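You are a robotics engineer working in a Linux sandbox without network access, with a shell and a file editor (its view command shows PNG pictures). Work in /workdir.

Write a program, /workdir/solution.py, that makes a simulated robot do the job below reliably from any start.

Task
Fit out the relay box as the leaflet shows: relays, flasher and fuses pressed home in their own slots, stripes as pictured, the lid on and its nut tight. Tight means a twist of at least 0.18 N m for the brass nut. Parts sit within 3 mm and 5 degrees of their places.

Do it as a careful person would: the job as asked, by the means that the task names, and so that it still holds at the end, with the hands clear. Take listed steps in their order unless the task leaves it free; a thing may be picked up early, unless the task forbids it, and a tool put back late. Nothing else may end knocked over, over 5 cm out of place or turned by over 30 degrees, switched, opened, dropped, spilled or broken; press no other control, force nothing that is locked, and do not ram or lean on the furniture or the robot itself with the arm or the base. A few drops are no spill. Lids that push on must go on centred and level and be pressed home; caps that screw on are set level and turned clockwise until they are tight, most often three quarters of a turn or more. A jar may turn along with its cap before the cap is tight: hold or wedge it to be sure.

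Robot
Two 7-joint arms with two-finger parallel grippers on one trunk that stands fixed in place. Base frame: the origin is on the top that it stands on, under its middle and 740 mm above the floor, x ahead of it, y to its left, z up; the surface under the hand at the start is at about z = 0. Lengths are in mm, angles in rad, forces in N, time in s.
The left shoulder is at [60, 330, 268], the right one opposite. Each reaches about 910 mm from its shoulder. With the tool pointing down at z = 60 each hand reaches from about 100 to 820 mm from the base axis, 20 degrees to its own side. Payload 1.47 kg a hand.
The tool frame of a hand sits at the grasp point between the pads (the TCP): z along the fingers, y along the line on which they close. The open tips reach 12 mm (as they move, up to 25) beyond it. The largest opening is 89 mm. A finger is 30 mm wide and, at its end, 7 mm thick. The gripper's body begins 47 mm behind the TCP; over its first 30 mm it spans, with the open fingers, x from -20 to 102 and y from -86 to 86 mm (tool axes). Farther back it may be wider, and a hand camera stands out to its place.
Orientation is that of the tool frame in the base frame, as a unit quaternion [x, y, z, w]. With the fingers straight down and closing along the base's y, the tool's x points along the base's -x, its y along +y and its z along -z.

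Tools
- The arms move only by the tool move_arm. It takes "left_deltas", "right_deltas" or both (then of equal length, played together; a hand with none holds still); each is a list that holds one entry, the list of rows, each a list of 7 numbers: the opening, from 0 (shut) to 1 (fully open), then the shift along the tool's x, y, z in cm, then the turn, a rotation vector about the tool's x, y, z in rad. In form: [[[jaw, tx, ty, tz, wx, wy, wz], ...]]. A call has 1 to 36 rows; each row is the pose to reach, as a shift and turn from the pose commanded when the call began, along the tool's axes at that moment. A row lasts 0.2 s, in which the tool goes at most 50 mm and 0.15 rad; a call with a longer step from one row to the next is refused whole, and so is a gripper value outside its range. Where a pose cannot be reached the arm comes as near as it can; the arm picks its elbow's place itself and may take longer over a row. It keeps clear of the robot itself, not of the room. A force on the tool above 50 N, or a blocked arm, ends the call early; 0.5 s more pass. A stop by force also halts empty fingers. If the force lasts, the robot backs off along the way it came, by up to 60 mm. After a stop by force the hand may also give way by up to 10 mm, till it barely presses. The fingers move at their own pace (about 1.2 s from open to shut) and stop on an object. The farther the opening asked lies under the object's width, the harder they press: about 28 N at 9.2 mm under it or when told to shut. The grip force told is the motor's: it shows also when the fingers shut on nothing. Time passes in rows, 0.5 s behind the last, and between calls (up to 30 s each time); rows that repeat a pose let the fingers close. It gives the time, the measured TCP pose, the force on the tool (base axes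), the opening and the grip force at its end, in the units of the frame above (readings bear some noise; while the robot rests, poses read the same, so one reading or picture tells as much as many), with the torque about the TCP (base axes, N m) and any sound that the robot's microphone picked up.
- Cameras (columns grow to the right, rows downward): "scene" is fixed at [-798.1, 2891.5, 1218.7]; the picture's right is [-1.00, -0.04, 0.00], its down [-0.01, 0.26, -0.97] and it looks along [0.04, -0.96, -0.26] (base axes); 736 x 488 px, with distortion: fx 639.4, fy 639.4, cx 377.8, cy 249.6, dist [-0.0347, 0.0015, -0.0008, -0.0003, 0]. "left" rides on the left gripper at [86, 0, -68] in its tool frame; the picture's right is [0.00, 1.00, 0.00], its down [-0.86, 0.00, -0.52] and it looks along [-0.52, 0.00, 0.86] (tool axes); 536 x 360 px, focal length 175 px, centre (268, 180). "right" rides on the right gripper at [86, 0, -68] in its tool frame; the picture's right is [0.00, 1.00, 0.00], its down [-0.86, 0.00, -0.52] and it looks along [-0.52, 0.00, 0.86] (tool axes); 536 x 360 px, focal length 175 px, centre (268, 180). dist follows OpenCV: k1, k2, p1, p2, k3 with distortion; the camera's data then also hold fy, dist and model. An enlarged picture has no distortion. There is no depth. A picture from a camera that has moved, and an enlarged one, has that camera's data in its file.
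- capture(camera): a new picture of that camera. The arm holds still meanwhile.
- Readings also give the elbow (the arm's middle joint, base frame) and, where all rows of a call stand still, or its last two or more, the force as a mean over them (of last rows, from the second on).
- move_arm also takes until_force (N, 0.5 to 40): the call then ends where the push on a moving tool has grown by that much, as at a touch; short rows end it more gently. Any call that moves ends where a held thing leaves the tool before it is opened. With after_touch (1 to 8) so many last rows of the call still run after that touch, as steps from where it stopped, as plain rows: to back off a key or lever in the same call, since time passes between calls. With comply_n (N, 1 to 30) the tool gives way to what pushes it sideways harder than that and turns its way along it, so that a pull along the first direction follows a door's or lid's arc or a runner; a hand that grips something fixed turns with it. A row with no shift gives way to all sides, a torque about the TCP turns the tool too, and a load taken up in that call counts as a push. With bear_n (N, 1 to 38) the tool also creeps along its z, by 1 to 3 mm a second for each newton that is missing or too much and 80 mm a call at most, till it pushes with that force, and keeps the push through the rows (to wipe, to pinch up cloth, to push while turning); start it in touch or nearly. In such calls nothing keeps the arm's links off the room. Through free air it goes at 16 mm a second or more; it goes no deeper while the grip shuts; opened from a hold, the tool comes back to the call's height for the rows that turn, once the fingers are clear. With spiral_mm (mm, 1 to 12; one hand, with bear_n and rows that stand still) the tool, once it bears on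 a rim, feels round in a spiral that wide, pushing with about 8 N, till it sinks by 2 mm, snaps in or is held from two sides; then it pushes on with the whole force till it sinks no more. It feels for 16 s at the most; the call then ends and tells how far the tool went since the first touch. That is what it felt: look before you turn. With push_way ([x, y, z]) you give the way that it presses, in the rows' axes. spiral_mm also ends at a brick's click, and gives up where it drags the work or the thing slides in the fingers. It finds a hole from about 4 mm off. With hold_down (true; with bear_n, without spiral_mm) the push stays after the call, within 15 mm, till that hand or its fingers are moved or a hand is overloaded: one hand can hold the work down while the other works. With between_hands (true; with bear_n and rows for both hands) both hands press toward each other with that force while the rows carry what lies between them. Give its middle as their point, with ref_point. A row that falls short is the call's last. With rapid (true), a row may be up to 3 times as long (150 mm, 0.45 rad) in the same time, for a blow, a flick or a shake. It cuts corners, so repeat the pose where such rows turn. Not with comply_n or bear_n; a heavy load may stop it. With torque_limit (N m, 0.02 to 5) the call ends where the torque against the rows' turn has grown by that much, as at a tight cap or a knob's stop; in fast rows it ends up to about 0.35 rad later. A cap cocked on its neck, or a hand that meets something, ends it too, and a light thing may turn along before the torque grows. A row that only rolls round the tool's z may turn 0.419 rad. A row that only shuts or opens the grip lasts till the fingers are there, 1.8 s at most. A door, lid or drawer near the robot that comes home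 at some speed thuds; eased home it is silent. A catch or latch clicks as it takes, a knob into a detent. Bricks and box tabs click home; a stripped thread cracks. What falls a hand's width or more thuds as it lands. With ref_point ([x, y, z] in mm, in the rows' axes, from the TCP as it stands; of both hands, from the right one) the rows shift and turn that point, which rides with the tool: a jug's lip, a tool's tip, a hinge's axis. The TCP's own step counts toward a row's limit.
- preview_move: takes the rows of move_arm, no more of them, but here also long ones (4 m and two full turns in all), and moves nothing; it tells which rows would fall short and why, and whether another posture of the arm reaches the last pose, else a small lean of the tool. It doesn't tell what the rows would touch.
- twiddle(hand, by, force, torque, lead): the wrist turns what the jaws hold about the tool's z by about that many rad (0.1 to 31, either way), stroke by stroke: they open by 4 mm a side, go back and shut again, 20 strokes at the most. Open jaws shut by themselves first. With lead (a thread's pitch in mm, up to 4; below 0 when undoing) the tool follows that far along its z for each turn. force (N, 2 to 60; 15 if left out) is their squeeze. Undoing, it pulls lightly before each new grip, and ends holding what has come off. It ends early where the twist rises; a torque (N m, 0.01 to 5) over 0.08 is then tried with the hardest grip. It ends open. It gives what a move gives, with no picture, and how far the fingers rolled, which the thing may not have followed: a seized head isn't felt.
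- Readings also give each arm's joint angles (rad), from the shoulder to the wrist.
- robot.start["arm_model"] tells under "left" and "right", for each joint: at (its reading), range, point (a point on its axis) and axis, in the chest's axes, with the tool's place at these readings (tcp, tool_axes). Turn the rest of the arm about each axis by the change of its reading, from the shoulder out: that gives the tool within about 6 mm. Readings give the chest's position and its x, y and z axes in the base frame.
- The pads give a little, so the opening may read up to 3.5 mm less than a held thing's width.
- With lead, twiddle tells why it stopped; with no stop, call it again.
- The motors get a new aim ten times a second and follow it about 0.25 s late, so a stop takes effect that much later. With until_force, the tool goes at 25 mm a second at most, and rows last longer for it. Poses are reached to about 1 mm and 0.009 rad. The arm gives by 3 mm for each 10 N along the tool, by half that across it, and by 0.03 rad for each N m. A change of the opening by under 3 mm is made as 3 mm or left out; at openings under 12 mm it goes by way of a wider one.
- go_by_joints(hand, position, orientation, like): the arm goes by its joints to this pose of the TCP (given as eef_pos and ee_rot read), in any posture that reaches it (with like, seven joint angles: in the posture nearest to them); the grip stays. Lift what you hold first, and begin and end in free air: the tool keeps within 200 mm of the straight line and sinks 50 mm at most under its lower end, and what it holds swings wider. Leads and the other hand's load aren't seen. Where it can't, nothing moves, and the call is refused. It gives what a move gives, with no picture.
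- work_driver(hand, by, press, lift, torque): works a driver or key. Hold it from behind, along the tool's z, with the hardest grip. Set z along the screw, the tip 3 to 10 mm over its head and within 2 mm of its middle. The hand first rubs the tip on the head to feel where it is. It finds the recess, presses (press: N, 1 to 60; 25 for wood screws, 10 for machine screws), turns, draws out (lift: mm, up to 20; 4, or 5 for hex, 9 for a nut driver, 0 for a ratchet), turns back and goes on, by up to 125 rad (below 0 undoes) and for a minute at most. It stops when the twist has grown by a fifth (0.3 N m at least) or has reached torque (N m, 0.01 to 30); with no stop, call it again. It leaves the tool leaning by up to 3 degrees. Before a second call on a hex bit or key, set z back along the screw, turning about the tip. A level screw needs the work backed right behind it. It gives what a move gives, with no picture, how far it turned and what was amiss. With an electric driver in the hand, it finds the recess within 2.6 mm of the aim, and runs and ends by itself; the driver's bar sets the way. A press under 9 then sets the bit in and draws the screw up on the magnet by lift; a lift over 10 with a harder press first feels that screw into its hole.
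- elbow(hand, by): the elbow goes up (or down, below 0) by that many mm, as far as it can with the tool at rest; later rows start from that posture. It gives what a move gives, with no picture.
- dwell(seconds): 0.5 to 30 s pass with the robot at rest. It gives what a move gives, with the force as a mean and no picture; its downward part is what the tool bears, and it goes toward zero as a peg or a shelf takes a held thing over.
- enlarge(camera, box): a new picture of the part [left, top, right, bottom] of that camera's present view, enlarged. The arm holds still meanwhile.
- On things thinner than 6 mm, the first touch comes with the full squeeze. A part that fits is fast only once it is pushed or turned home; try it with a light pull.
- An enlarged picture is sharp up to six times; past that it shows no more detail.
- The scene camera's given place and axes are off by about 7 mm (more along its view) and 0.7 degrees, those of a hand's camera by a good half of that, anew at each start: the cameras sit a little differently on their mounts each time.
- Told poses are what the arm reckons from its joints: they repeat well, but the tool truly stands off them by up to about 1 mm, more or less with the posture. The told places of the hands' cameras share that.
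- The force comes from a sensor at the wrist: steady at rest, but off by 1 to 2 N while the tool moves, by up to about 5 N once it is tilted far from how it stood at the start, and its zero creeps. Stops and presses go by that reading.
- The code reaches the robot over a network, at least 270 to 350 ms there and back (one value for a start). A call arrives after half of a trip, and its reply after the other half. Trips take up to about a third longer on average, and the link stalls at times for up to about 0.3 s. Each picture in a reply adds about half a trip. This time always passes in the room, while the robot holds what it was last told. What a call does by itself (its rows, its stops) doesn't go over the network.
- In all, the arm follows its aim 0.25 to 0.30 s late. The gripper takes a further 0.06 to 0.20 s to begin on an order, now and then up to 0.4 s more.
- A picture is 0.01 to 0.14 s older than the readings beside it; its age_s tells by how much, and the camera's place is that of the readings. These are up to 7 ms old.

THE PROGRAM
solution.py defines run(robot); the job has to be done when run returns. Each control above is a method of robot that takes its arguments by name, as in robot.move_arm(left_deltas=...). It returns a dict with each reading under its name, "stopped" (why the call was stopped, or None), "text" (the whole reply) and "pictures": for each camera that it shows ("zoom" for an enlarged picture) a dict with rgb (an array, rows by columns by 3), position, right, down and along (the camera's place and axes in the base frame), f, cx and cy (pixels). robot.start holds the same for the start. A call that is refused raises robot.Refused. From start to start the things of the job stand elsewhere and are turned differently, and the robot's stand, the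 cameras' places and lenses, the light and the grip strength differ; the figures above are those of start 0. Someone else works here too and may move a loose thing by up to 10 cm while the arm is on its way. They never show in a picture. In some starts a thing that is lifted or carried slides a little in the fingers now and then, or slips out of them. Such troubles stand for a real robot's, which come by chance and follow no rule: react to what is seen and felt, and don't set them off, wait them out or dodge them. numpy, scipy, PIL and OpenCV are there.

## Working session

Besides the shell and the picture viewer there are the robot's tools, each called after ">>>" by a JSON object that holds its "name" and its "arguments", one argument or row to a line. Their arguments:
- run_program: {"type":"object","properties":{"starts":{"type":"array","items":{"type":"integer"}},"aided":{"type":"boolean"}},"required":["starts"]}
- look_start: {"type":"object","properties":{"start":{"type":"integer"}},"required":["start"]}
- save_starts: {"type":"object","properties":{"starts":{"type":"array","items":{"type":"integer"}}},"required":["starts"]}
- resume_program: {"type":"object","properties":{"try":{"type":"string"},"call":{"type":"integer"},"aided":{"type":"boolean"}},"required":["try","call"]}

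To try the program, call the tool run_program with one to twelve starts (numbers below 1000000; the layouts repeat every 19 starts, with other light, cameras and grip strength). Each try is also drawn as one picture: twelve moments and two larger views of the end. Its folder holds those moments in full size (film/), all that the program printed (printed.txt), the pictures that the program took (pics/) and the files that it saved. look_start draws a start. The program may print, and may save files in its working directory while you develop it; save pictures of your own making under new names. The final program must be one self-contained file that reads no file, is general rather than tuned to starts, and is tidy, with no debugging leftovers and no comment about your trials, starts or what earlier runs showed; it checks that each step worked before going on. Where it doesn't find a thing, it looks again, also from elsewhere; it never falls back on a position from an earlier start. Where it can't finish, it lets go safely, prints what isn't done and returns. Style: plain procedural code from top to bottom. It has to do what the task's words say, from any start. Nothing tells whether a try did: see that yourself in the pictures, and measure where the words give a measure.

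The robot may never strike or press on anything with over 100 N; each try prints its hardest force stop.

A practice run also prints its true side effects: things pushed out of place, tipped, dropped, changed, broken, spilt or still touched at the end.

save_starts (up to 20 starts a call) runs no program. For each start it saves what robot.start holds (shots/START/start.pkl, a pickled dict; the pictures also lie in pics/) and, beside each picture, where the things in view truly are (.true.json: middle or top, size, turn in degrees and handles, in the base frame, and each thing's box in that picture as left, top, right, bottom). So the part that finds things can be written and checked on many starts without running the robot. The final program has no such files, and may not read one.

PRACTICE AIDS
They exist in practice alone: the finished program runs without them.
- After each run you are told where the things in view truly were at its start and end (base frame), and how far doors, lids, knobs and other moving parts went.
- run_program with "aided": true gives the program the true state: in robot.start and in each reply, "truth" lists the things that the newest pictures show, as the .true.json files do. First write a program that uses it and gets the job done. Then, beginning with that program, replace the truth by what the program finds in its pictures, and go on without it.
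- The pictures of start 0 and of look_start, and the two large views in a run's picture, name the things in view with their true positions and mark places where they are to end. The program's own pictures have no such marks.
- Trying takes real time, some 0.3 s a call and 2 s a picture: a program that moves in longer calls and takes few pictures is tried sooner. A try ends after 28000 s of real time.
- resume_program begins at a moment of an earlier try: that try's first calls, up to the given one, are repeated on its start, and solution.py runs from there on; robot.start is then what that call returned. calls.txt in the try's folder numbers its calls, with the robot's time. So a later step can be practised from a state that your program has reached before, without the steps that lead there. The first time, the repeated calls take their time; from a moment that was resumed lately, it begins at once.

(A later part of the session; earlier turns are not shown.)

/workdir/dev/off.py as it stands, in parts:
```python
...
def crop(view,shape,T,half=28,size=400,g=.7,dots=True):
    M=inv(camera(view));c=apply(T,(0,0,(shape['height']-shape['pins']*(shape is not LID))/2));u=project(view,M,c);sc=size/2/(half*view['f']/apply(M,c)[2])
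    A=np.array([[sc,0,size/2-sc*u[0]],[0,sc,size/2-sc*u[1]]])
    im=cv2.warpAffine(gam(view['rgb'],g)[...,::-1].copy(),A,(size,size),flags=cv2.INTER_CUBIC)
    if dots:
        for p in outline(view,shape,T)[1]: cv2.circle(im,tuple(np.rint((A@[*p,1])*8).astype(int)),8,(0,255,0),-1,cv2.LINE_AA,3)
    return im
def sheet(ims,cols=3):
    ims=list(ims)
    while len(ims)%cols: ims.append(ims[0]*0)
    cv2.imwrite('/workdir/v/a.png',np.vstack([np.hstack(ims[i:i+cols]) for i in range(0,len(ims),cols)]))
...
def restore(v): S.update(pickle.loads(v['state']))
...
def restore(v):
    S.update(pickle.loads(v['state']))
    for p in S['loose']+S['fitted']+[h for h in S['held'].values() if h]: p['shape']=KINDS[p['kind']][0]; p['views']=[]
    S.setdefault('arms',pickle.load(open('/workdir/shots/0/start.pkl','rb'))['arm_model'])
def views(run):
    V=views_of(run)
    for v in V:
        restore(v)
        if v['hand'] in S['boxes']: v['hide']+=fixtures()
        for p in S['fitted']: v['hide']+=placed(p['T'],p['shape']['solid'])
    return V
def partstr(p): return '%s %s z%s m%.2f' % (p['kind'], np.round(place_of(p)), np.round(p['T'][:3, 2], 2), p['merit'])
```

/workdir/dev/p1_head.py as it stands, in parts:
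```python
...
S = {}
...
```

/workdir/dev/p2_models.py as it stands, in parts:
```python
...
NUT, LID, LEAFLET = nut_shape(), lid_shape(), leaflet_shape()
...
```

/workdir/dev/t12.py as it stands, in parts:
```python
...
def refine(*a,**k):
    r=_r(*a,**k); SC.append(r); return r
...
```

```bash
cd /workdir && cat dev/p8_work.py dev/debug.py
```

```text
# ---------------------------------------------------------------- handling parts

def lower(hand, distance, **options):
    return move(hand, shift(z=-distance) @ S["aim"][hand], **options)


def creep(hand, T, last, touch):
    """Goes gently toward T, very slowly over the last mm; tells whether it touched something."""
    near = shift(*last * unit((S["aim"][hand] - T)[:3, 3])) @ T
    return not play(hand, line(S["aim"][hand], near, step=3.3) + line(near, T, step=1.7),
                    until_force=touch)


def reach_in(hand, T):
    """Tells whether the open fingers got to T, or very nearly."""
    touched = creep(hand, T, 6, 6)
    short = norm((tcp(hand) - T)[:3, 3])
    if touched:
        advance(hand, -0.7)
    return short < 2.5


def grip_part(hand, across):
    return -4.5 < set_jaws(hand, 0) - across < 3


def let_go(hand, gap):
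    held, S["held"][hand] = S["held"][hand], None
    set_jaws(hand, min(FULL_OPENING, held["width"] + 2 * gap))


def held_pose(hand):
    return tcp(hand) @ inv(S["held"][hand]["grip"])


def deck_in(view, hand):
    """The box as one view has it past what the hand holds, or None if it doesn't show well."""
    view = dict(view, hide=screens() + placed(held_pose(hand), S["held"][hand]["shape"]["solid"]))
    box, eye = S["boxes"][view["hand"]], camera(view)
    ray = (box - eye)[:3, 3]
    steps = span(2 + norm(ray) / 45, 1)
    offset = (slid([view], DECK, box, grid(steps, steps, [0]), 1)[1] - box)[:3, 3]
    box = about(eye[:3, 3], pose(spin(np.cross(ray, offset) / (ray @ ray)))) @ box
    box, score = refine([view], DECK, box, (1.5, 1.5, 1.5, 0.25, 0.25, 0.25), eye, 50)
    return box if score > 0.5 else None


def measure_grip(hand):
    """Looks with both cameras how the part sits in the fingers, where it may have slid or swung.

    The two views are tied together by the deck.  Gives the box, as this hand sees it, and the
    hand's view of the part.
    """
    held, tool, T = S["held"][hand], tcp(hand), held_pose(hand)
    shape, centre = held["shape"], middle(held["shape"], T)
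    spot = apply(S["box"], np.clip(apply(inv(S["box"]), centre), (-25, -70, 0), (25, 70, 0)))
    box = deck_in(look(hand, spot, 70), hand)
    box = S["boxes"][hand] if box is None else box
    views = [look(hand, centre, 22 + max(shape["half"]))]
    aside = look(other(hand), (centre + S["box"][:3, 3]) / 2, 110)
    seen = deck_in(aside, hand)
    if seen is not None:
        views.append(dict(aside, told=box @ inv(seen) @ aside["told"]))
    least = sum(outline(view, shape, T)[4].sum() for view in views)
    axes = pose(tool[:3, :3], centre)
    offsets = grid(span(10, 1), [0], span(12, 1)) @ tool[:3, :3].T
    swung = [slid(views, shape, about(centre, pose(spin(tool[:3, 1] * angle))) @ T, offsets)
             for angle in np.radians(span(40, 5))]
    fits = [refine(views, shape, guess, (3, 0.7, 3, 1, 5, 1), axes, least)
            for guess in best(swung, 3)]
    T, score = refine(views, shape, T, (2, 0.5, 1.5, 0.5, 1, 0.5), axes, least)
    T, score = max([(T, score + 0.07)] + fits, key=lambda fit: fit[1])
    if score * min(1, 0.6 + paint_share(views, held["kind"], T)) < 0.4:
        raise Trouble("the %s does not sit properly in the fingers" % held["kind"])
    held["grip"] = inv(T) @ tool
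    return box, views[0]


def pick_up(part, seat):
    """Picks a measured part up in the best way that is open; gives the plan that it took."""
    for plan in pick_plans(part, seat):
        hand, opening = plan["hand"], plan["width"] + 2 * plan["gap"]
        tool = part["T"] @ plan["grip"]
        out = shift(z=20) @ tool @ shift(z=-30)
        park(other(hand))
        path = plan["cost"] < 16 and route(hand, tool @ shift(z=-55), opening, then=[
            tool, shift(z=20) @ tool, out, shift(z=max(0, 145 - out[2, 3])) @ out])
        if path:
            break
    else:
        raise Trouble("there is no way to get at the %s" % part["kind"])
    follow(hand, path, opening)
    shape, spread = part["shape"], (2, 2, 0.2, 0.2, 0.2, 2)
    view = look(hand, place_of(part), 25 + max(shape["half"]))
    T, score = refine([view], shape, part["T"], spread)
    if score < 0.35 or norm(middle(shape, T) - place_of(part)) > 4:
        S["missed"].append(tool)
        raise Trouble("the %s is not where it was" % part["kind"])
    part["T"] = refine(part["views"] + [view, view], shape, T, spread)[0]
    if not (reach_in(hand, part["T"] @ plan["grip"]) and grip_part(hand, plan["width"])):
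        S["missed"].append(tool)
        set_jaws(hand, opening)
        raise Trouble("the fingers missed the %s" % part["kind"])
    forget(part)
    S["held"][hand] = dict(part, grip=inv(part["T"]) @ tcp(hand), width=plan["width"])
    if not (lower(hand, -20, step=7) and advance(hand, -30)):
        leave(part, held_pose(hand))
        let_go(hand, plan["gap"])
        raise Trouble("the %s is caught on something" % part["kind"])
    return plan


def set_down(hand):
    """Leaves the held part on a free spot of the board, away from where it has lain before."""
    held = S["held"][hand]
    shape, grip = held["shape"], held["grip"]
    blocks, around = hand_blocks(hand), obstacles()[2:] + PEDESTALS
    spots = apply(S["box"], grid(np.arange(-140, 71, 30), span(330, 30),
                                 [BOARD_HEIGHT - DECK_HEIGHT]))
    spots = spots[off_pedestals(spots) > 220]
    as_held = pose((down((0, 0, 0)) @ inv(grip))[:3, :3])
    S["used"].append(held["T"][:3, 3])
    ways = []
    for rest in [*shape["layings"], as_held]:
        T = laid(shape, grip, rest)
        floor = clearance(gripper(held["width"])[:-4], [T @ grip], [TABLE])[0]
        if lean(T @ grip) < 58 and floor > -2.5 or rest is as_held:
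            tools = [shift(*spot) @ turn("z", yaw) @ T @ grip
                     for spot in spots for yaw in range(0, 360, 60)]
            rooms = clearance(blocks, tools, around).clip(max=30)
            ways += [(5 * (rest is as_held) + lean(tool) / 60 - room / 10 + effort(hand, tool)
                      + (norm((S["used"] - tool[:3, 3])[:, :2], axis=1) < 60).sum()
                      + norm((tool - tcp(hand))[:2, 3]) / 400, tool)
                     for tool, room in zip(tools, rooms) if room > 8]
    for _, tool in sorted(ways, key=lambda way: way[0])[:90:3]:
        path = route(hand, shift(z=45) @ tool, then=[tool])
        if path:
            follow(hand, path)
            creep(hand, shift(z=-9) @ tool, 14, 4)
            if (tcp(hand) - tool)[2, 3] < 14:
                lower(hand, -0.7)
                leave(held, held_pose(hand))
                let_go(hand, 4)
                advance(hand, -50)
                return
            lower(hand, -30)
    park(hand)
    raise Trouble("there is no room to set the %s down" % held["kind"])


def hand_over(giver, seat):
    """Passes the held part to the other hand, which takes it so that it can be fitted."""
    taker, held = other(giver), S["held"][giver]
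    shape, ways = held["shape"], []
    for cost, hold, across in holds(shape):
        room = clearance(gripper(held["width"]), [held["grip"]], placed(hold, gripper(across + 15)))
        cost += tightness(room[0]) + seatings(taker, shape, hold, across, seat)[0][0]
        ways += [(cost + more + effort(giver, T @ held["grip"]) + effort(taker, T @ hold),
                  T, hold, across) for more, T in meetings(giver, held["grip"], hold)]
    for cost, T, hold, across in sorted(ways, key=lambda way: way[0])[:12]:
        if cost < 9 and travel(giver, [T @ held["grip"]]):
            first, T = measure_grip(giver)[1], held_pose(giver)
            room = clearance(gripper(held["width"]), [held["grip"]],
                             placed(hold, gripper(across + 15)))
            path = room[0] > -0.5 and route(taker, T @ hold @ shift(z=-85), across + 15)
            if path:
                follow(taker, path, across + 15)
                break
    else:
        raise Trouble("the hands cannot pass the %s" % held["kind"])
    advance(taker, 50)
    second = look(taker, middle(shape, T), 22 + max(shape["half"]))
    T = refine([first, second, second], shape, T, (1.5, 1.5, 1.5, 1, 1, 1))[0]
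    if not (reach_in(taker, T @ hold) and grip_part(taker, across)):
        set_jaws(taker, across + 15)
        advance(taker, -85)
        raise Trouble("the %s hand missed the %s" % (taker, held["kind"]))
    S["held"][taker] = dict(held, grip=inv(T) @ tcp(taker), width=across)
    let_go(giver, 8)
    advance(giver, -85)
    park(giver)
    return taker


def fetch(kind, seat):
    """Gets a part of this kind into a hand, held ready for its seat; gives that hand."""
    for _ in range(5):
        for hand in HANDS:
            park(hand)
        part = find(kind)
        chosen = easiest(part, seat)
        plan = pick_up(chosen, seat)
        if chosen is part and plan["then"] == "fit":
            return plan["hand"]
        if chosen is part and plan["then"] == "pass":
            return hand_over(plan["hand"], seat)
        set_down(plan["hand"])
    raise Trouble("the %s cannot be taken the right way up" % kind)


# ---------------------------------------------------------------- fitting parts

def approach(hand, seat, height):
    """Takes the held part to a height over its seat; gives the turn of the seat that it chose."""
    held = S["held"][hand]
    park(other(hand))
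    for _ in range(2):
        for _, turned in seatings(hand, held["shape"], held["grip"], held["width"], seat)[:4]:
            tool = S["boxes"][hand] @ turned @ held["grip"]
            path = route(hand, shift(z=height) @ tool, then=[tool])
            if path:
                follow(hand, path)
                return turned
        park(hand)
    raise Trouble("the %s hand cannot reach the seat" % hand)


def hover(hand, seat, height):
    """Lines the held part up at a height over its seat, by sight; gives the seat's pose."""
    held = S["held"][hand]
    seat = approach(hand, seat, height + held["shape"]["pins"] + 14)
    for _ in range(5):
        T = measure_grip(hand)[0] @ seat
        goal = shift(z=height) @ T @ held["grip"]
        if lean(goal) > 30 or clearance(gripper(held["width"]), [T @ held["grip"]], obstacles()) < 0:
            raise Trouble("the %s is held too badly to be fitted" % held["kind"])
        if norm((goal - tcp(hand))[:3, 3]) < 1.5:
            break
        over = line(S["aim"][hand], shift(z=max(0, (tcp(hand) - goal)[2, 3])) @ goal, step=5)
        if not play(hand, over + line(over[-1], goal, step=5), until_force=8):
            raise Trouble("the %s met something over its seat" % held["kind"])
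    return T


def press(hand, limit):
    """Pushes straight down, giving way sideways, until a snap or until the force is at the limit.

    Gives the tool's pose under that push, and eases off.
    """
    tare, snaps = force(hand), S["snaps"]
    lower(hand, 35, step=2.2, until_force=5)
    aim = S["aim"][hand]
    for _ in range(20):
        load = force(hand) - tare
        if load[2] > limit - 1.5 or S["snaps"] > snaps:
            break
        aim = shift(*np.clip(0.25 * load[:2], -1.5, 1.5),
                    -np.clip((limit - load[2]) / 3, 0.8, 4)) @ aim
        if not play(hand, [aim]):
            break
        S["aim"][hand] = aim
    pressed = tcp(hand)
    play(hand, [pressed])
    return pressed


def insert(hand, seat, entry, push):
    """Puts the held part into or onto its seat, which it first meets entry mm above home."""
    held = S["held"][hand]
    for _ in range(3):
        T = hover(hand, seat, entry + 7)
        move(hand, shift(z=entry + 3) @ T @ held["grip"])
        for feeling in (False, True):
            if feeling:
                play(hand, [S["aim"][hand]] * 3, bear_n=min(push, 12), spiral_mm=3)
            snaps = S["snaps"]
            if (inv(T) @ press(hand, min(push, 12)) @ inv(held["grip"]))[2, 3] < entry - 2.8:
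                if push > 12 and S["snaps"] == snaps:
                    press(hand, push)
                let_go(hand, 2.5)
                S["fitted"].append(dict(held, T=S["box"] @ seat, hand=hand))
                return T
        lower(hand, -15)
    raise Trouble("the %s does not go in" % held["kind"])


def feel_top(hand, shape, T, push, spots=((0, 0),)):
    """Presses on a part's top with shut fingers; gives how high it stands above the pose T."""
    yaw = min(shape["holds"], key=lambda yaw: abs(wrapped(
        heading(T @ down((0, 0, 0), yaw)) - heading(tcp(hand)))))
    heights = []
    for spot in spots:
        tool = T @ shift(*spot) @ hold_at(shape, yaw, 0, 0)
        lower(hand, (tcp(hand) - tool)[2, 3] - 24)
        move(hand, shift(z=24) @ tool)
        set_jaws(hand, 0)
        lower(hand, 10)
        heights.append((press(hand, push) - tool)[2, 3])
    lower(hand, -30)
    return max(heights)


def fit_plug(kind, seat):
    hand = fetch(kind, seat)
    shape, snaps = KINDS[kind][0], S["snaps"]
    T = insert(hand, seat, shape["pins"], 32)
    for push in (44, 47, 48.5):
        height = feel_top(hand, shape, T, 14 if S["snaps"] > snaps else push)
        if -3 < height < (2.7 if S["snaps"] > snaps else 2):
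            return
        snaps = S["snaps"]
    leave(S["fitted"].pop(), T)
    raise Trouble("the %s is not home" % kind)


def fit_lid(kind, seat):
    hand = fetch(kind, seat)
    T = insert(hand, seat, STUD_LENGTH - seat[2, 3], 25)
    for push in (30, 44, 48):
        if -3 < feel_top(hand, LID, T, push, ((0, 25), (0, -25))) < 2:
            return
    leave(S["fitted"].pop(), T)
    raise Trouble("the lid is not home")


def fit_nut(kind, seat):
    hand = fetch(kind, seat)
    T = insert(hand, seat, STUD_LENGTH - seat[2, 3], 8)
    for _ in range(8):
        set_jaws(hand, 36)
        move(hand, shift(*T[:3, 3]) @ hold_at(NUT, heading(tcp(hand)) + 180, 8.5, 27), step=10)
        reply = call("twiddle", hand=hand, by=20, force=20, torque=NUT_TORQUE, lead=1)
        S["aim"][hand], S["opening"][hand] = tcp(hand), width(hand)
        if "torque asked for" in (reply["stopped"] or ""):
            if feel_top(hand, NUT, T, 6) < 2:
                return
            break
    leave(S["fitted"].pop(), T)
    raise Trouble("the nut is not tight")


def recover():
    """Draws both hands back and empties them."""
    for hand in sorted(HANDS, key=lambda hand: bool(S["held"][hand])):
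        if S["held"][hand]:
            lower(hand, -35, step=10)
            set_down(hand)
        elif tcp(hand)[2, 3] < 200:
            advance(hand, -50)


def persist(step, kind, seat):
    """Carries a step out, starting it afresh when something goes wrong."""
    S.update(missed=[], used=[], searches=0)
    for attempt in range(8):
        try:
            if attempt:
                recover()
            return step(kind, seat)
        except Trouble as trouble:
            print("%s: %s" % (kind, trouble))
    raise Trouble("the %s could not be fitted" % kind)


def run(robot):
    steps = [(fit_plug, kind, seat) for kind, seat in PLUGS]
    steps += [(fit_lid, "lid", LID_SEAT), (fit_nut, "nut", NUT_SEAT)]
    try:
        begin(robot)
        while steps:
            persist(*steps[0])
            steps.pop(0)
    except Trouble as trouble:
        print("Stopped, as %s. Not done: %s." % (trouble, ", ".join(step[1] for step in steps)))
    try:
        if S["boxes"]:
            recover()
            for hand in HANDS:
                park(hand)
    except Trouble as trouble:
        print("The hands are not clear, as %s." % trouble)
    if not steps:
        print("The relay box is fitted out.")


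# ======== development hooks
import pickle, time, traceback
np.set_printoptions(precision=2, suppress=True, linewidth=200)
LOG = []
def note(*a):
    with open('notes.txt', 'a') as f: print('[%.0f #%d]' % (S['reading']['time_s'], S.get('n', 0)), *a, file=f)
def brief(T):
    return '%s %s' % (np.round(T[:3, 3], 1), np.round(Rotation.from_matrix(T[:3, :3]).as_rotvec(degrees=True), 1))
def toolstr(T):
    return '%s l%.0f c%.0f' % (np.round(T[:3, 3], 1), lean(T), np.degrees(np.arctan2(-T[1, 0], -T[0, 0])))
def slim(part):
    return part and {k: v for k, v in part.items() if k not in ('views', 'shape')}
def state():
    d = {k: S.get(k) for k in ('mount_error', 'white', 'box', 'boxes', 'leaflet', 'missed', 'aim', 'opening')}
    d.update(hints=[slim(p) for p in S['hints']], loose=[slim(p) for p in S['loose']], fitted=[slim(p) for p in S['fitted']], held={h: slim(p) for h, p in S['held'].items()},
             reading={k: v for k, v in S['reading'].items() if k not in ('pictures', 'truth', 'arm_model')})
    return pickle.dumps(d)
_call = call
def call(control, **a):
    S['n'] = S.get('n', 0) + 1
    r = _call(control, **a)
    if r.get('truth'): S['truth_now'] = r['truth']
    extra = [l for l in r['text'].split('\n') if l and not l.startswith(('left_', 'right_', 'chest', 'time_s', 'left joints', 'right joints', 'head pan'))]
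    opts = {k: v for k, v in a.items() if not k.endswith('deltas')}
    hand = a.get('hand') or a.get('camera') or ('left' if 'left_deltas' in a else 'right')
    if control in ('enlarge', 'capture'):
        p = dict(r['pictures']['zoom' if control == 'enlarge' else hand])
        p.update(name=[f.name for f in traceback.extract_stack() if f.name[0] != '<'][-3], hand=hand, tcp={h: tcp(h) for h in HANDS}, width={h: width(h) for h in HANDS}, truth=r.get('truth'), n=S['n'], state=state())
        with open('log.pkl', 'ab') as f: pickle.dump(p, f)
        LOG.append(0); note('pic', len(LOG) - 1, hand[0], p['name'])
    elif control == 'preview_move':
        if 'every row is in reach' not in r:
            row = a[hand + '_deltas'][0]; note('preview', hand[0], len(row), toolstr(S['aim'][hand] @ small(np.r_[np.array(row[-1][1:4]) * 10, row[-1][4:]])), *extra)
    else:
        note(control if control != 'move_arm' else 'mv%d' % len(a[hand + '_deltas'][0]), hand[0], toolstr(tcp(hand)), 'F', r[hand + '_force'], 'w', width(hand), 'g', r[hand + '_gripper_force'], 'q', *np.round(r[hand + '_joint angles'], 1), opts or '', *extra)
    return r
def hook(name, before=None, after=None):
    inner = globals()[name]
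    def wrapper(*a, **k):
        t = time.process_time(); kept = before(*a, **k) if before else None
        try: r = inner(*a, **k)
        except Trouble as e:
            if not getattr(e, 'noted', 0): e.noted = 1; note('*TROUBLE in', name, e)
            raise
        if after: after(r, kept, time.process_time() - t, *a, **k)
        return r
    wrapper.__code__ = wrapper.__code__.replace(co_name='<hook>')
    globals()[name] = wrapper
def partstr(p): return '%s %s z%s m%.2f' % (p['kind'], np.round(place_of(p)), np.round(p['T'][:3, 2], 2), p['merit'])
hook('persist', lambda step, kind, seat: note('*STEP', kind, seat[:3, 3]))
hook('locate', None, lambda r, k, t, *a: note('locate', partstr(r), '%.1fs' % t))
hook('examine', None, lambda r, k, t, kind, p: note('*examine', kind, np.round(p), '->', r and partstr(r), '%.1fs' % t))
hook('survey', None, lambda r, k, t, h, st, kinds: note('*survey', h, st, '%.1fs' % t, '\n    ' + '\n    '.join(partstr(p) for p in S['loose'] if p['kind'] in kinds), '\n    hints', [(p['kind'], *np.round(place_of(p)).astype(int).tolist()) for p in S['hints'] if p['kind'] in kinds]))
hook('calibrate', None, lambda r, k, t, h, *a: note('*calibrate', h, brief(r), brief(S['mount_error'][h])))
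hook('find_leaflet', None, lambda r, *a: note('*leaflet', brief(r[0]), r[1]))
hook('find_box', None, lambda r, *a: note('*box', brief(r)))
hook('pick_up', None, lambda r, k, t, part, seat: note('*picked', part['kind'], r['hand'][0], r['then'], 'cost %.1f w%.0f gap%.1f' % (r['cost'], r['width'], r['gap']), toolstr(part['T'] @ r['grip'])))
def truemid(h):
    c = middle(S['held'][h]['shape'], held_pose(h)); T = held_pose(h); c = apply(T, (0, 0, (S['held'][h]['shape']['height'] - S['held'][h]['shape']['pins']) / 2))
    return [np.round(tcp(h)[:3, :3].T @ (t['centre'] - c), 1) for t in S.get('truth_now', []) if norm(t['centre'] - c) < 16][:1]
hook('press', None, lambda r, k, t, h, lim: S['held'][h] and note('pressed', lim, 'height %.1f' % ((r @ inv(S['held'][h]['grip']))[2, 3] - 58)))
hook('measure_grip', lambda h: S['held'][h]['grip'].copy(), lambda r, G, t, h: note('grip', 'err', *truemid(h), 'mid', apply(inv(S['held'][h]['grip']), middle(S['held'][h]['shape'], np.eye(4))) - apply(inv(G), middle(S['held'][h]['shape'], np.eye(4))), 'rot', np.degrees(rotvec(inv(S['held'][h]['grip']) @ G)), 'score', np.round(S.get('scores', [])[-4:], 2)))
hook('deck_in', None, lambda r, k, t, v, h: note('deck', v['hand'][0], None if r is None else brief(inv(S['boxes'][v['hand']]) @ r), '%.2f' % S['scores'][-1]))
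hook('refine', None, lambda r, *a, **k: S.setdefault('scores', []).append(r[1]))
hook('hover', None, lambda r, k, t, h, seat, height: note('hover', brief(inv(S['boxes'][h] @ seat) @ r), 'deck %.2f' % S['scores'][-1]))
hook('feel_top', None, lambda r, *a: note('*top %.1f' % r, 'snaps', S['snaps']))
hook('insert', None, lambda r, *a: note('*inserted', 'snaps', S['snaps']))
for _n in ('travel', 'fit_plug', 'fit_lid', 'fit_nut', 'recover', 'hand_over', 'set_down', 'park'): hook(_n)
_run = run
def run(robot):
    try:
        _run(robot)
    except Exception:
        note('*CRASH', traceback.format_exc()); print(traceback.format_exc()[-500:])
    finally:
        import resource; note('*END', resource.getrusage(0).ru_maxrss // 1000, 'MB', 'cpu %.0f' % time.process_time())
```

>>> {"name": "run_program", "arguments": {
  "starts": [20],
  "aided": true
}}

```text
start 20: the program ran to its end; ended at 1209 s after 585 calls; force stops 0; side effects: none; picture: runs/019_start20/film.png
truly, at the start (base frame, mm): clear lid middle [293.0, -279.0, 43.0], turned 29.0 degrees; blade fuse middle [251.0, 33.0, 17.0], turned -2.0 degrees; blade fuse middle [308.0, 200.0, 17.0], turned -35.0 degrees; blade fuse middle [317.0, 304.0, 17.0], turned 14.0 degrees; blade fuse middle [442.0, 286.0, 17.0], turned 9.0 degrees; blade fuse middle [406.0, 291.0, 17.0], turned -160.0 degrees; blade fuse middle [410.0, 239.0, 17.0], turned -44.0 degrees; lamp relay middle [362.0, 275.0, 38.0], turned -90.0 degrees; lamp relay middle [362.0, 107.0, 38.0], turned 0.0 degrees; horn relay middle [362.0, 219.0, 38.0], turned -180.0 degrees; flasher can middle [362.0, 163.0, 41.0], turned -90.0 degrees; wiring leaflet middle [567.0, -31.0, 133.0], turned -90.0 degrees; ignition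 coil box middle [302.0, 425.0, 28.0], turned -84.0 degrees; relay box middle [347.0, -50.0, 69.0], turned -90.0 degrees; wiring board middle [312.0, -50.0, 15.0], turned -90.0 degrees; brake cylinder middle [202.0, 420.0, 23.0], turned -102.0 degrees
truly, at the end (base frame, mm): clear lid middle [348.0, -49.0, 80.0], turned 90.0 degrees; blade fuse middle [326.0, 22.0, 63.0], turned -90.0 degrees; blade fuse middle [326.0, -7.0, 63.0], turned -90.0 degrees; blade fuse middle [317.0, 304.0, 17.0], turned 13.0 degrees; blade fuse middle [443.0, 286.0, 17.0], turned 9.0 degrees; blade fuse middle [407.0, 291.0, 17.0], turned -158.0 degrees; blade fuse middle [411.0, 239.0, 17.0], turned -41.0 degrees; lamp relay middle [376.0, 19.0, 66.0], turned -90.0 degrees; lamp relay middle [362.0, 107.0, 38.0], turned 0.0 degrees; horn relay middle [362.0, 219.0, 38.0], turned 180.0 degrees; flasher can middle [376.0, -119.0, 69.0], turned -90.0 degrees; brass nut middle [347.0, -50.0, 118.0], turned -159.0 degrees; red tape gun middle [315.0, -525.0, 29.0], turned 0.0 degrees; ignition coil box middle [302.0, 425.0, 28.0], turned -84.0 degrees; brake cylinder middle [202.0, 420.0, 23.0], turned -102.0 degrees
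black relay: the black relay slipped out of the fingers
flasher: the flasher slipped out of the fingers
green fuse: the green fuse slipped out of the fingers
orange fuse: the orange fuse slipped out of the fingers
orange fuse: the left hand did not get where it was sent
lid: the lid slipped out of the fingers
nut: the nut slipped out of the fingers
nut: the nut is not where it was
The relay box is fitted out.
```

```bash
cd /workdir; grep -n '\*' runs/019_start20/notes.txt | sed -e 's/  */ /g' | cut -c1-190
```

```text
4:[4 #3] *box [346. -48. 58.] [0. 0. 0.]
17:[30 #20] *calibrate right [347.9 -49.7 58. ] [0. 0. 0.2] [ 2.4 -2.6 1.5] [0.5 0. 0.2]
29:[58 #36] *calibrate left [347. -50. 58.] [ 0. 0. -0.3] [-0.8 -1.6 2.3] [-0.1 -0.3 -0.1]
30:[58 #36] *leaflet [472.5 -30.4 -2.1] [-0.1 1.5 -0.4] 0.7307874784334153
36:[61 #42] *survey left ((55, 230, 370), 25, 17) 28.7s 
56:[106 #52] *survey right ((55, 230, 370), 25, 17) 16.3s 
70:[106 #52] *STEP black relay [29. 69. 0.]
88:[136 #60] *examine black relay [363. 274. 43.] -> black relay [362. 275. 43.] z[-0. 0. 1.] m0.88 11.6s
95:[160 #67] *picked black relay l fit cost 0.2 w28 gap4.5 [362.1 275.1 68.4] l0 c180
97:[163 #69] *DROP black relay [378.4 18.1 140. ] l0 c180
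100:[166 #71] *TROUBLE in hover the black relay slipped out of the fingers
119:[176 #79] *examine black relay [378. 19. 82.] -> black relay [378. 19. 82.] z[-0. -0. 1.] m0.78 14.0s
126:[203 #86] *picked black relay l fit cost 0.8 w28 gap4.5 [378.5 18.9 107.1] l0 c-175
161:[230 #112] *inserted snaps 1
172:[242 #122] *top 0.9 snaps 1
173:[242 #122] *STEP flasher [ 29. -69. 0.]
183:[250 #129] *examine flasher [359. 162. 30.] -> flasher [362. 163. 46.] z[-0. -0. 1.] m0.82 5.5s
190:[267 #136] *picked flasher l fit cost 0.1 w30 gap4.5 [362.2 162.8 74.4] l0 c135
192:[271 #138] *DROP flasher [ 376.4 -119.2 145.9] l0 c135
195:[275 #140] *TROUBLE in hover the flasher slipped out of the fingers
215:[286 #148] *examine flasher [ 376. -119. 85.] -> flasher [ 377. -119. 75.] z[-0.01 0. 1. ] m0.88 18.1s
222:[316 #155] *picked flasher r fit cost 0.2 w30 gap4.5 [ 376.6 -118.7 103.6] l0 c-135
251:[338 #175] *inserted snaps 2
261:[349 #184] *top 0.9 snaps 2
262:[349 #184] *STEP green fuse [-22. 72.5 0. ]
275:[358 #191] *examine green fuse [245. 34. 16.] -> green fuse [245. 34. 16.] z[-1. 0.09 -0. ] m0.84 6.9s
282:[379 #198] *picked green fuse l lay cost 3.4 w29 gap4.5 [257. 32.8 37.6] l0 c175
299:[410 #213] *examine green fuse [ 216. -144. 17.] -> green fuse [ 217. -143. 16.] z[ 0.87 -0.49 -0. ] m0.92 3.9s
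306:[428 #220] *picked green fuse r pass cost 2.3 w29 gap4.5 [ 201.1 -134.3 37.7] l0 c-30
325:[464 #239] *DROP green fuse [326.2 21.7 139.1] l0 c-0
328:[467 #241] *TROUBLE in hover the green fuse slipped out of the fingers
343:[483 #250] *examine green fuse [325. 22. 82.] -> green fuse [324. 22. 78.] z[-0.02 0.01 1. ] m0.78 8.8s
350:[504 #257] *picked green fuse l fit cost 0.8 w9 gap4.5 [323.6 21.8 102.4] l1 c-180
384:[530 #282] *inserted snaps 3
394:[541 #291] *top 0.9 snaps 3
395:[541 #291] *STEP orange fuse [-22. 43.5 0. ]
406:[550 #298] *examine orange fuse [305. 205. 16.] -> orange fuse [305. 205. 16.] z[-0.56 0.83 0. ] m0.86 5.4s
413:[570 #305] *picked orange fuse l lay cost 3.5 w34 gap4.5 [303.7 196.5 37.7] l0 c-146
415:[571 #307] *DROP orange fuse [303. 196.6 139.9] l0 c-146
418:[575 #309] *TROUBLE in set_down the orange fuse slipped out of the fingers
433:[586 #317] *examine orange fuse [304. 206. 16.] -> orange fuse [310. 194. 16.] z[-0.59 0.81 0. ] m0.78 10.8s
440:[609 #324] *picked orange fuse l lay cost 3.4 w29 gap4.5 [299.5 208.8 37.6] l0 c126
447:[628 #332] *TROUBLE in travel the left hand did not get where it was sent
454:[633 #337] *examine orange fuse [ 199. -145. 17.] -> orange fuse [ 199. -144. 16.] z[-0.87 -0.5 0. ] m0.90 2.1s
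461:[647 #344] *picked orange fuse r pass cost 2.2 w29 gap4.5 [ 214.2 -135.5 37.5] l0 c-150
509:[701 #383] *inserted snaps 4
520:[713 #393] *top 0.5 snaps 4
521:[713 #393] *STEP lid [ 0. 0. 43.]
537:[727 #402] *examine lid [ 293. -278. 68.] -> lid [ 293. -279. 69.] z[0. 0. 1.] m0.75 18.7s
544:[757 #409] *picked lid r fit cost 0.6 w40 gap4.5 [ 293.5 -278.9 89. ] l0 c-151
546:[760 #411] *DROP lid [ 321. -163.6 239.2] l0 c-120
549:[764 #413] *TROUBLE in hover the lid slipped out of the fingers
562:[772 #420] *examine lid [ 321. -164. 80.] -> lid [ 299. -173. 95.] z[-0.15 -0.24 0.96] m0.63 16.5s
569:[801 #427] *picked lid r fit cost 1.1 w40 gap4.5 [ 296.4 -178.7 116.7] l16 c-120
606:[834 #455] *inserted snaps 4
635:[867 #483] *top 0.4 snaps 4
636:[867 #483] *STEP nut [ 0. 0. 53.]
644:[878 #490] *examine nut [208. -62. 20.] -> nut [208. -62. 20.] z[-0. 0. 1.] m0.71 3.0s
651:[894 #497] *picked nut l fit cost 0.3 w27 gap4.5 [208.2 -62.4 38.9] l0 c87
653:[896 #499] *DROP nut [243.5 -59.8 148.1] l0 c87
656:[900 #501] *TROUBLE in hover the nut slipped out of the fingers
666:[913 #509] *examine nut [243. -60. 20.] -> nut [270. -73. 25.] z[ 0.82 0.03 -0.57] m0.64 4.5s
674:[923 #514] *examine nut [270. -73. 25.] -> nut [270. -74. 26.] z[ 0.83 0.04 -0.56] m0.57 3.9s
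677:[935 #517] *TROUBLE in pick_up the nut is not where it was
687:[949 #525] *examine nut [270. -74. 26.] -> nut [270. -74. 26.] z[ 0.83 0.03 -0.56] m0.57 3.7s
694:[970 #532] *picked nut l pass cost 3.5 w27 gap4.5 [259.3 -74. 42.8] l26 c-176
735:[1024 #565] *inserted snaps 4
753:[1203 #582] *top 0.7 snaps 4
756:[1209 #585] *END 312 MB cpu 212
```

```bash
cd /workdir && sed -n 438,456p runs/019_start20/notes.txt | sed -e 's/  */ /g' | cut -c1-330; echo; sed -n 654,700p runs/019_start20/notes.txt | sed -e 's/  */ /g' | cut -c1-200
```

```text
[608 #323] mv3 l [300. 208.6 57.8] l0 c126 F [-0.3, 0.3, -0.4] w 29.3 g 28.3 q 0.2 -0.3 0.3 2.9 0.2 0.5 -0.6 
[609 #324] mv1 l [299. 209.2 87.9] l0 c126 F [0.0, 0.0, -0.2] w 29.3 g 28.1 q 0.2 -0.5 0.3 2.9 0.2 0.7 -0.6 
[609 #324] *picked orange fuse l lay cost 3.4 w29 gap4.5 [299.5 208.8 37.6] l0 c126
[614 #326] mv17 l [ 182.8 -153.7 83.4] l0 c-150 F [-0.1, -0.1, 0.0] w 29.3 g 28.0 q 0.4 0.5 0.9 2.1 -0.5 0.8 2.2 
[619 #327] mv21 l [ 183.1 -153.6 37.9] l0 c-150 F [-0.3, -0.5, 0.3] w 29.3 g 28.1 q 0.5 0.6 0.8 2.1 -0.6 0.7 2.3 {'until_force': 4} stopped in row 18 (left hand): the force on the tool changed by as much as was asked; the commanded pose now lies on the row's line, as far along as the tool got
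[620 #328] mv1 l [ 183.3 -153.4 38.7] l0 c-150 F [0.0, 0.0, -0.4] w 29.3 g 27.6 q 0.5 0.6 0.8 2.1 -0.6 0.7 2.3 
[621 #329] mv1 l [ 183.2 -153.4 38.6] l0 c-150 F [0.0, -0.1, -0.3] w 37.2 g 0.0 q 0.5 0.6 0.8 2.1 -0.6 0.7 2.3 
[623 #330] mv2 l [ 182.9 -153.7 88.7] l0 c-150 F [-0.2, 0.1, -0.1] w 37.2 g 0.0 q 0.5 0.5 0.9 2.1 -0.5 0.8 2.2 
[628 #332] mv19 l [316.2 521.5 339.5] l0 c-150 F [0.1, -0.1, -0.5] w 15.1 g 0.0 q -0.0 -0.6 -0.4 2.2 -0.2 1.5 0.1 
[628 #332] *TROUBLE in travel the left hand did not get where it was sent
[631 #334] mv11 r [ 159.9 -210.1 169. ] l0 c-120 F [-0.4, -0.8, -0.1] w 60.5 g 0.0 q 0.7 -1.3 0.2 3.0 0.2 1.4 -0.4 
[631 #335] pic 68 r close_views
[633 #336] mv2 r [ 203.9 -135.3 170.3] l0 c-120 F [-0.3, 0.0, 0.1] w 60.5 g 0.0 q 0.6 -0.8 0.3 2.8 0.2 1.1 -0.3 
[633 #337] pic 69 r close_views
[633 #337] locate orange fuse [ 199. -144. 16.] z[-0.87 -0.5 0. ] m0.90 0.6s
[633 #337] locate nut [ 204. -134. 18.] z[-0.49 0.87 0.02] m0.24 1.1s
[633 #337] *examine orange fuse [ 199. -145. 17.] -> orange fuse [ 199. -144. 16.] z[-0.87 -0.5 0. ] m0.90 2.1s
[638 #339] mv7 r [ 214.4 -135.1 93.1] l0 c-150 F [-0.5, -0.1, 0.0] w 38.4 g 0.2 q 0.5 -0.6 0.5 3.0 0.4 0.8 0.1 
[638 #340] pic 70 r pick_up

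[898 #500] mv3 l [243.3 -59.9 148.1] l0 c87 F [-0.4, 0.3, 0.0] w 34.8 g 0.0 q 0.5 -0.0 0.6 2.3 0.0 0.9 -0.5 heard: thud
[900 #501] mv1 l [243.3 -59.9 148. ] l0 c87 F [-0.3, 0.3, 0.0] w 0.0 g 22.7 q 0.5 -0.0 0.6 2.3 0.0 0.9 -0.5 
[900 #501] *TROUBLE in hover the nut slipped out of the fingers
[901 #502] mv2 l [243.6 -59.9 198.6] l0 c87 F [-0.2, 0.1, 0.0] w 0.0 g 22.9 q 0.5 -0.1 0.6 2.2 0.1 1.0 -0.6 
[906 #504] mv15 l [320.5 519.4 341.3] l0 c-150 F [0.1, 0.3, 0.2] w 14.9 g 0.1 q -0.4 -0.5 -0.2 2.2 -0.1 1.5 -0.0 
[910 #506] mv13 l [205.5 5.1 172.3] l0 c120 F [-0.2, 0.1, 0.2] w 60.0 g 0.1 q 0.3 -0.4 0.8 2.5 0.4 1.0 -0.2 
[910 #507] pic 96 l close_views
[913 #508] mv2 l [246.2 -68.4 170.4] l0 c120 F [-0.2, 0.2, 0.2] w 60.0 g 0.0 q 0.2 -0.1 0.9 2.2 0.1 0.9 0.0 
[913 #509] pic 97 l close_views
[913 #509] locate nut [270. -73. 25.] z[ 0.82 0.04 -0.58] m0.63 1.6s
[913 #509] locate nut [270. -73. 25.] z[ 0.82 0.03 -0.57] m0.64 1.3s
[913 #509] locate nut [253. -69. 14.] z[-0.99 0.13 -0.07] m0.08 1.3s
[913 #509] *examine nut [243. -60. 20.] -> nut [270. -73. 25.] z[ 0.82 0.03 -0.57] m0.64 4.5s
[920 #511] mv2 l [233.7 -8.3 176.9] l0 c120 F [-0.1, 0.2, 0.2] w 60.0 g 0.1 q 0.3 -0.3 0.8 2.4 0.3 1.0 -0.2 
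[920 #512] pic 98 l close_views
[923 #513] mv2 l [275.3 -81.6 176.9] l0 c120 F [-0.1, 0.3, 0.3] w 60.0 g 0.1 q 0.2 0.1 0.9 2.1 -0.1 1.0 0.1 
[923 #514] pic 99 l close_views
[923 #514] locate nut [270. -73. 26.] z[ 0.82 0.07 -0.57] m0.56 1.3s
[923 #514] locate nut [270. -74. 26.] z[ 0.83 0.04 -0.56] m0.57 1.1s
[923 #514] locate orange fuse [313. -16. 102.] z[ 0.03 -0.99 -0.17] m0.30 1.1s
[923 #514] *examine nut [270. -73. 25.] -> nut [270. -74. 26.] z[ 0.83 0.04 -0.56] m0.57 3.9s
[935 #516] mv11 l [245.9 -74.4 98.7] l11 c-177 F [-0.2, 0.1, 0.1] w 30.0 g 0.0 q 0.3 0.1 0.9 2.4 -0.5 0.7 1.6 
[935 #517] pic 100 l pick_up
[935 #517] *TROUBLE in pick_up the nut is not where it was
[937 #518] mv2 l [237.7 -74.7 147.8] l11 c-177 F [-0.4, 0.1, 0.3] w 30.0 g 0.0 q 0.3 -0.0 1.0 2.3 -0.2 0.8 1.4 
[942 #520] mv15 l [319.2 519.2 339.7] l0 c-150 F [-0.3, 0.1, 0.3] w 15.1 g 0.1 q -0.0 -0.6 -0.4 2.2 -0.2 1.5 0.2 
[947 #522] mv13 l [234.1 -7.9 177.3] l0 c120 F [-0.4, 0.1, 0.0] w 59.5 g 0.0 q 0.7 -0.2 0.3 2.4 0.1 0.9 -0.0 
[947 #523] pic 101 l close_views
[949 #524] mv2 l [273.9 -82.8 177.3] l0 c120 F [-0.2, 0.2, 0.1] w 59.5 g 0.1 q 0.7 0.0 0.4 2.1 -0.0 1.0 0.1 
[949 #525] pic 102 l close_views
[949 #525] locate nut [270. -73. 26.] z[ 0.82 0.03 -0.57] m0.57 1.3s
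[949 #525] locate nut [270. -74. 26.] z[ 0.83 0.03 -0.56] m0.57 1.1s
[949 #525] locate orange fuse [314. -16. 102.] z[ 0.03 -0.98 -0.2 ] m0.26 1.0s
[949 #525] *examine nut [270. -74. 26.] -> nut [270. -74. 26.] z[ 0.83 0.03 -0.56] m0.57 3.7s
[960 #527] mv14 l [234.7 -74.3 92.7] l26 c-177 F [-0.3, 0.1, 0.1] w 35.5 g 0.1 q 0.8 0.1 0.5 2.4 -0.8 0.7 2.0 
[960 #528] pic 103 l pick_up
[966 #529] mv19 l [258.6 -74.2 43.4] l26 c-176 F [-0.7, -0.2, 0.7] w 35.5 g 0.0 q 0.8 0.3 0.4 2.4 -1.0 0.6 2.2 {'until_force': 6}
[967 #530] mv1 l [258.4 -74.2 43.8] l26 c-176 F [-0.8, -1.7, 2.5] w 26.9 g 28.2 q 0.8 0.3 0.4 2.4 -1.0 0.6 2.2 
[968 #531] mv3 l [259. -73.3 62.9] l26 c-176 F [-0.1, 0.4, -0.5] w 26.9 g 28.1 q 0.8 0.2 0.5 2.4 -0.9 0.7 2.1 
[970 #532] mv1 l [245.2 -73.2 89.2] l26 c-176 F [0.0, 0.4, -0.6] w 26.9 g 28.2 q 0.8 0.1 0.5 2.4 -0.8 0.7 2.0 
[970 #532] *picked nut l pass cost 3.5 w27 gap4.5 [259.3 -74. 42.8] l26 c-176
[976 #534] mv21 l [286.3 -38.6 211.4] l71 c103 F [0.5, -0.3, 0.1] w 26.9 g 27.6 q 1.2 0.3 -0.8 2.7 -1.1 -1.4 0.4 
[977 #535] mv1 l [286.4 -35.8 214.8] l75 c90 F [0.7, -0.3, 0.1] w 26.9 g 27.9 q 1.2 0.4 -0.8 2.7 -1.1 -1.5 0.3 
[977 #536] pic 104 l measure_grip
[977 #536] deck l [ 0.9 -0.7 0.6] [-0.2 -0.2 0.2] 0.91
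[977 #537] pic 105 l measure_grip
[977 #538] pic 106 r measure_grip
```

```bash
cd /workdir && cat dev/off.py && cat dev/t13.py && cat dev/sheet.py
```

```text
import sys,pickle,time,glob;sys.path.insert(0,'/workdir/dev')
from rect import load,rect,gam
for f in sorted(glob.glob('/workdir/dev/p[0-9]_*.py')): exec(open(f).read())
np.set_printoptions(precision=2, suppress=True, linewidth=170)
def brief(T): return '%s %s' % (np.round(T[:3, 3], 1), np.round(Rotation.from_matrix(T[:3, :3]).as_rotvec(degrees=True), 1))
def draw(view,shape,T,sc=1.5,col=(0,255,0),g=1):
    im=cv2.resize(gam(view['rgb'],g)[...,::-1],None,fx=sc,fy=sc,interpolation=cv2.INTER_CUBIC).copy()
    for sh,TT in (zip(shape,T) if isinstance(shape,list) else [(shape,T)]):
        for u in outline(view,sh,TT)[1]: cv2.circle(im,tuple(np.rint(((u+.5)*sc-.5)*8).astype(int)),8,col,-1,cv2.LINE_AA,3)
    return im
def crop(view,shape,T,half=28,size=400,g=.7,dots=True):
    M=inv(camera(view));c=apply(T,(0,0,(shape['height']-shape['pins']*(shape is not LID))/2));u=project(view,M,c);sc=size/2/(half*view['f']/apply(M,c)[2])
    A=np.array([[sc,0,size/2-sc*u[0]],[0,sc,size/2-sc*u[1]]])
    im=cv2.warpAffine(gam(view['rgb'],g)[...,::-1].copy(),A,(size,size),flags=cv2.INTER_CUBIC)
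    if dots:
        for p in outline(view,shape,T)[1]: cv2.circle(im,tuple(np.rint((A@[*p,1])*8).astype(int)),8,(0,255,0),-1,cv2.LINE_AA,3)
    return im
def sheet(ims,cols=3):
    ims=list(ims)
    while len(ims)%cols: ims.append(ims[0]*0)
    cv2.imwrite('/workdir/v/a.png',np.vstack([np.hstack(ims[i:i+cols]) for i in range(0,len(ims),cols)]))
def views_of(run):
    L=load(run)
    V=[dict(make_view(p,p['hand']),name=p['name'],truth=p['truth'],tcp=p['tcp'],width=p['width'],state=p.get('state')) for p in L]
    for v in V: v['hide']=[b for h in HANDS for b in placed(v['tcp'][h],gripper(v['width'][h])[:-4])]
    return V
def restore(v): S.update(pickle.loads(v['state']))
def setup(run,quiet=False):
    S['mount_error']={h:np.eye(4) for h in HANDS};S['white']={}
    V=views_of(run)
    c=[t for p in V for t in p['truth'] if t['name']=='relay box'][0]['centre']
    for h in HANDS:
        t=time.time()
        B=calibrate(h,[v for v in V if v['hand']==h and v['name'][:4] in ('deck','surv')],shift(c[0],c[1],58))
        X=S['mount_error'][h]
        if not quiet: print(run,h,X[:3,3],np.degrees(rotvec(X)),'box',B[:3,3]-[c[0],c[1],58],round(heading(B),2),round(time.time()-t,1))
    return V,B
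def restore(v):
    S.update(pickle.loads(v['state']))
    for p in S['loose']+S['fitted']+[h for h in S['held'].values() if h]: p['shape']=KINDS[p['kind']][0]; p['views']=[]
    S.setdefault('arms',pickle.load(open('/workdir/shots/0/start.pkl','rb'))['arm_model'])
def views(run):
    V=views_of(run)
    for v in V:
        restore(v)
        if v['hand'] in S['boxes']: v['hide']+=fixtures()
        for p in S['fitted']: v['hide']+=placed(p['T'],p['shape']['solid'])
    return V
def partstr(p): return '%s %s z%s m%.2f' % (p['kind'], np.round(place_of(p)), np.round(p['T'][:3, 2], 2), p['merit'])
exec(open('/workdir/dev/off.py').read())
def toolstr(T): return '%s l%.0f c%.0f' % (np.round(T[:3, 3], 1), lean(T), np.degrees(np.arctan2(-T[1, 0], -T[0, 0])))
V=views(sys.argv[1]); v=V[int(sys.argv[2])]; restore(v); kind=sys.argv[3]
S['missed']=[]
part=[p for p in S['loose'] if p['kind']==kind][-1]; print(partstr(part))
seat=dict(PLUGS+[('nut',NUT_SEAT),('lid',LID_SEAT)])[kind]
for p in list(pick_plans(part,seat))[:24]:
    T=part['T']@p['grip']; ob=obstacles(but=part); g=gripper(p['width']+2*p['gap'])
    C=np.array([[clearance([b],[shift(z=2.3)@T],[o])[0] for o in ob] for b in g]); C[:,:2]=99
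    k=np.argsort(C.ravel())[:3]
    print('%.1f'%p['cost'],p['hand'][0],p['then'],p['width'],p['gap'],toolstr(T),[(*map(int,np.unravel_index(i,C.shape)),round(float(C.ravel()[i]),1)) for i in k])
import sys,pickle,cv2,numpy as np,glob
d=sorted(glob.glob('/workdir/runs/'+sys.argv[1]+('' if 'start' in sys.argv[1] else '*')))[-1]
sys.path.insert(0,'/workdir/dev');from rect import load;L=load(sys.argv[1])
sel=sys.argv[2] if len(sys.argv)>2 else ':'
idx=eval('list(range(len(L)))['+sel+']') if ':' in sel else [int(x) for x in sel.split(',')]
cols=int(sys.argv[3]) if len(sys.argv)>3 else 3
sc=float(sys.argv[4]) if len(sys.argv)>4 else 1
ims=[]
for i in idx:
    im=cv2.resize(L[i]['rgb'][...,::-1],(int(536*sc),int(360*sc)),interpolation=cv2.INTER_CUBIC if sc>1 else cv2.INTER_AREA).copy()
    cv2.putText(im,f"{i} {L[i]['name']}",(4,14),0,.5,(0,255,255),1);ims.append(im)
while len(ims)%cols: ims.append(ims[0]*0)
cv2.imwrite('/workdir/v/a.png',np.vstack([np.hstack(ims[i:i+cols]) for i in range(0,len(ims),cols)]))
print(len(L))
```

```bash
cd /workdir && cat > dev/t15.py <<'E'
exec(open('/workdir/dev/off.py').read())
V=views('019_start20')
v=V[100]; restore(v)
part=[p for p in S['loose'] if p['kind']=='nut'][-1]; print(partstr(part))
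ims=[]
for d in (False,True):
  for k in (98,99,100,103): ims.append(crop(V[k],NUT,part['T'],22,380,dots=d))
sheet(ims,4)
for k in (98,99,100,103): print(refine([V[k]],NUT,part['T'],(2,2,.2,.2,.2,2))[1])
E
python3 dev/t15.py
```

```text
nut [270. -74.  26.] z[ 0.83  0.04 -0.56] m0.57
0.6655243151791123
0.5501158584282471
0.1474367083940403
0.7278330176378236
```

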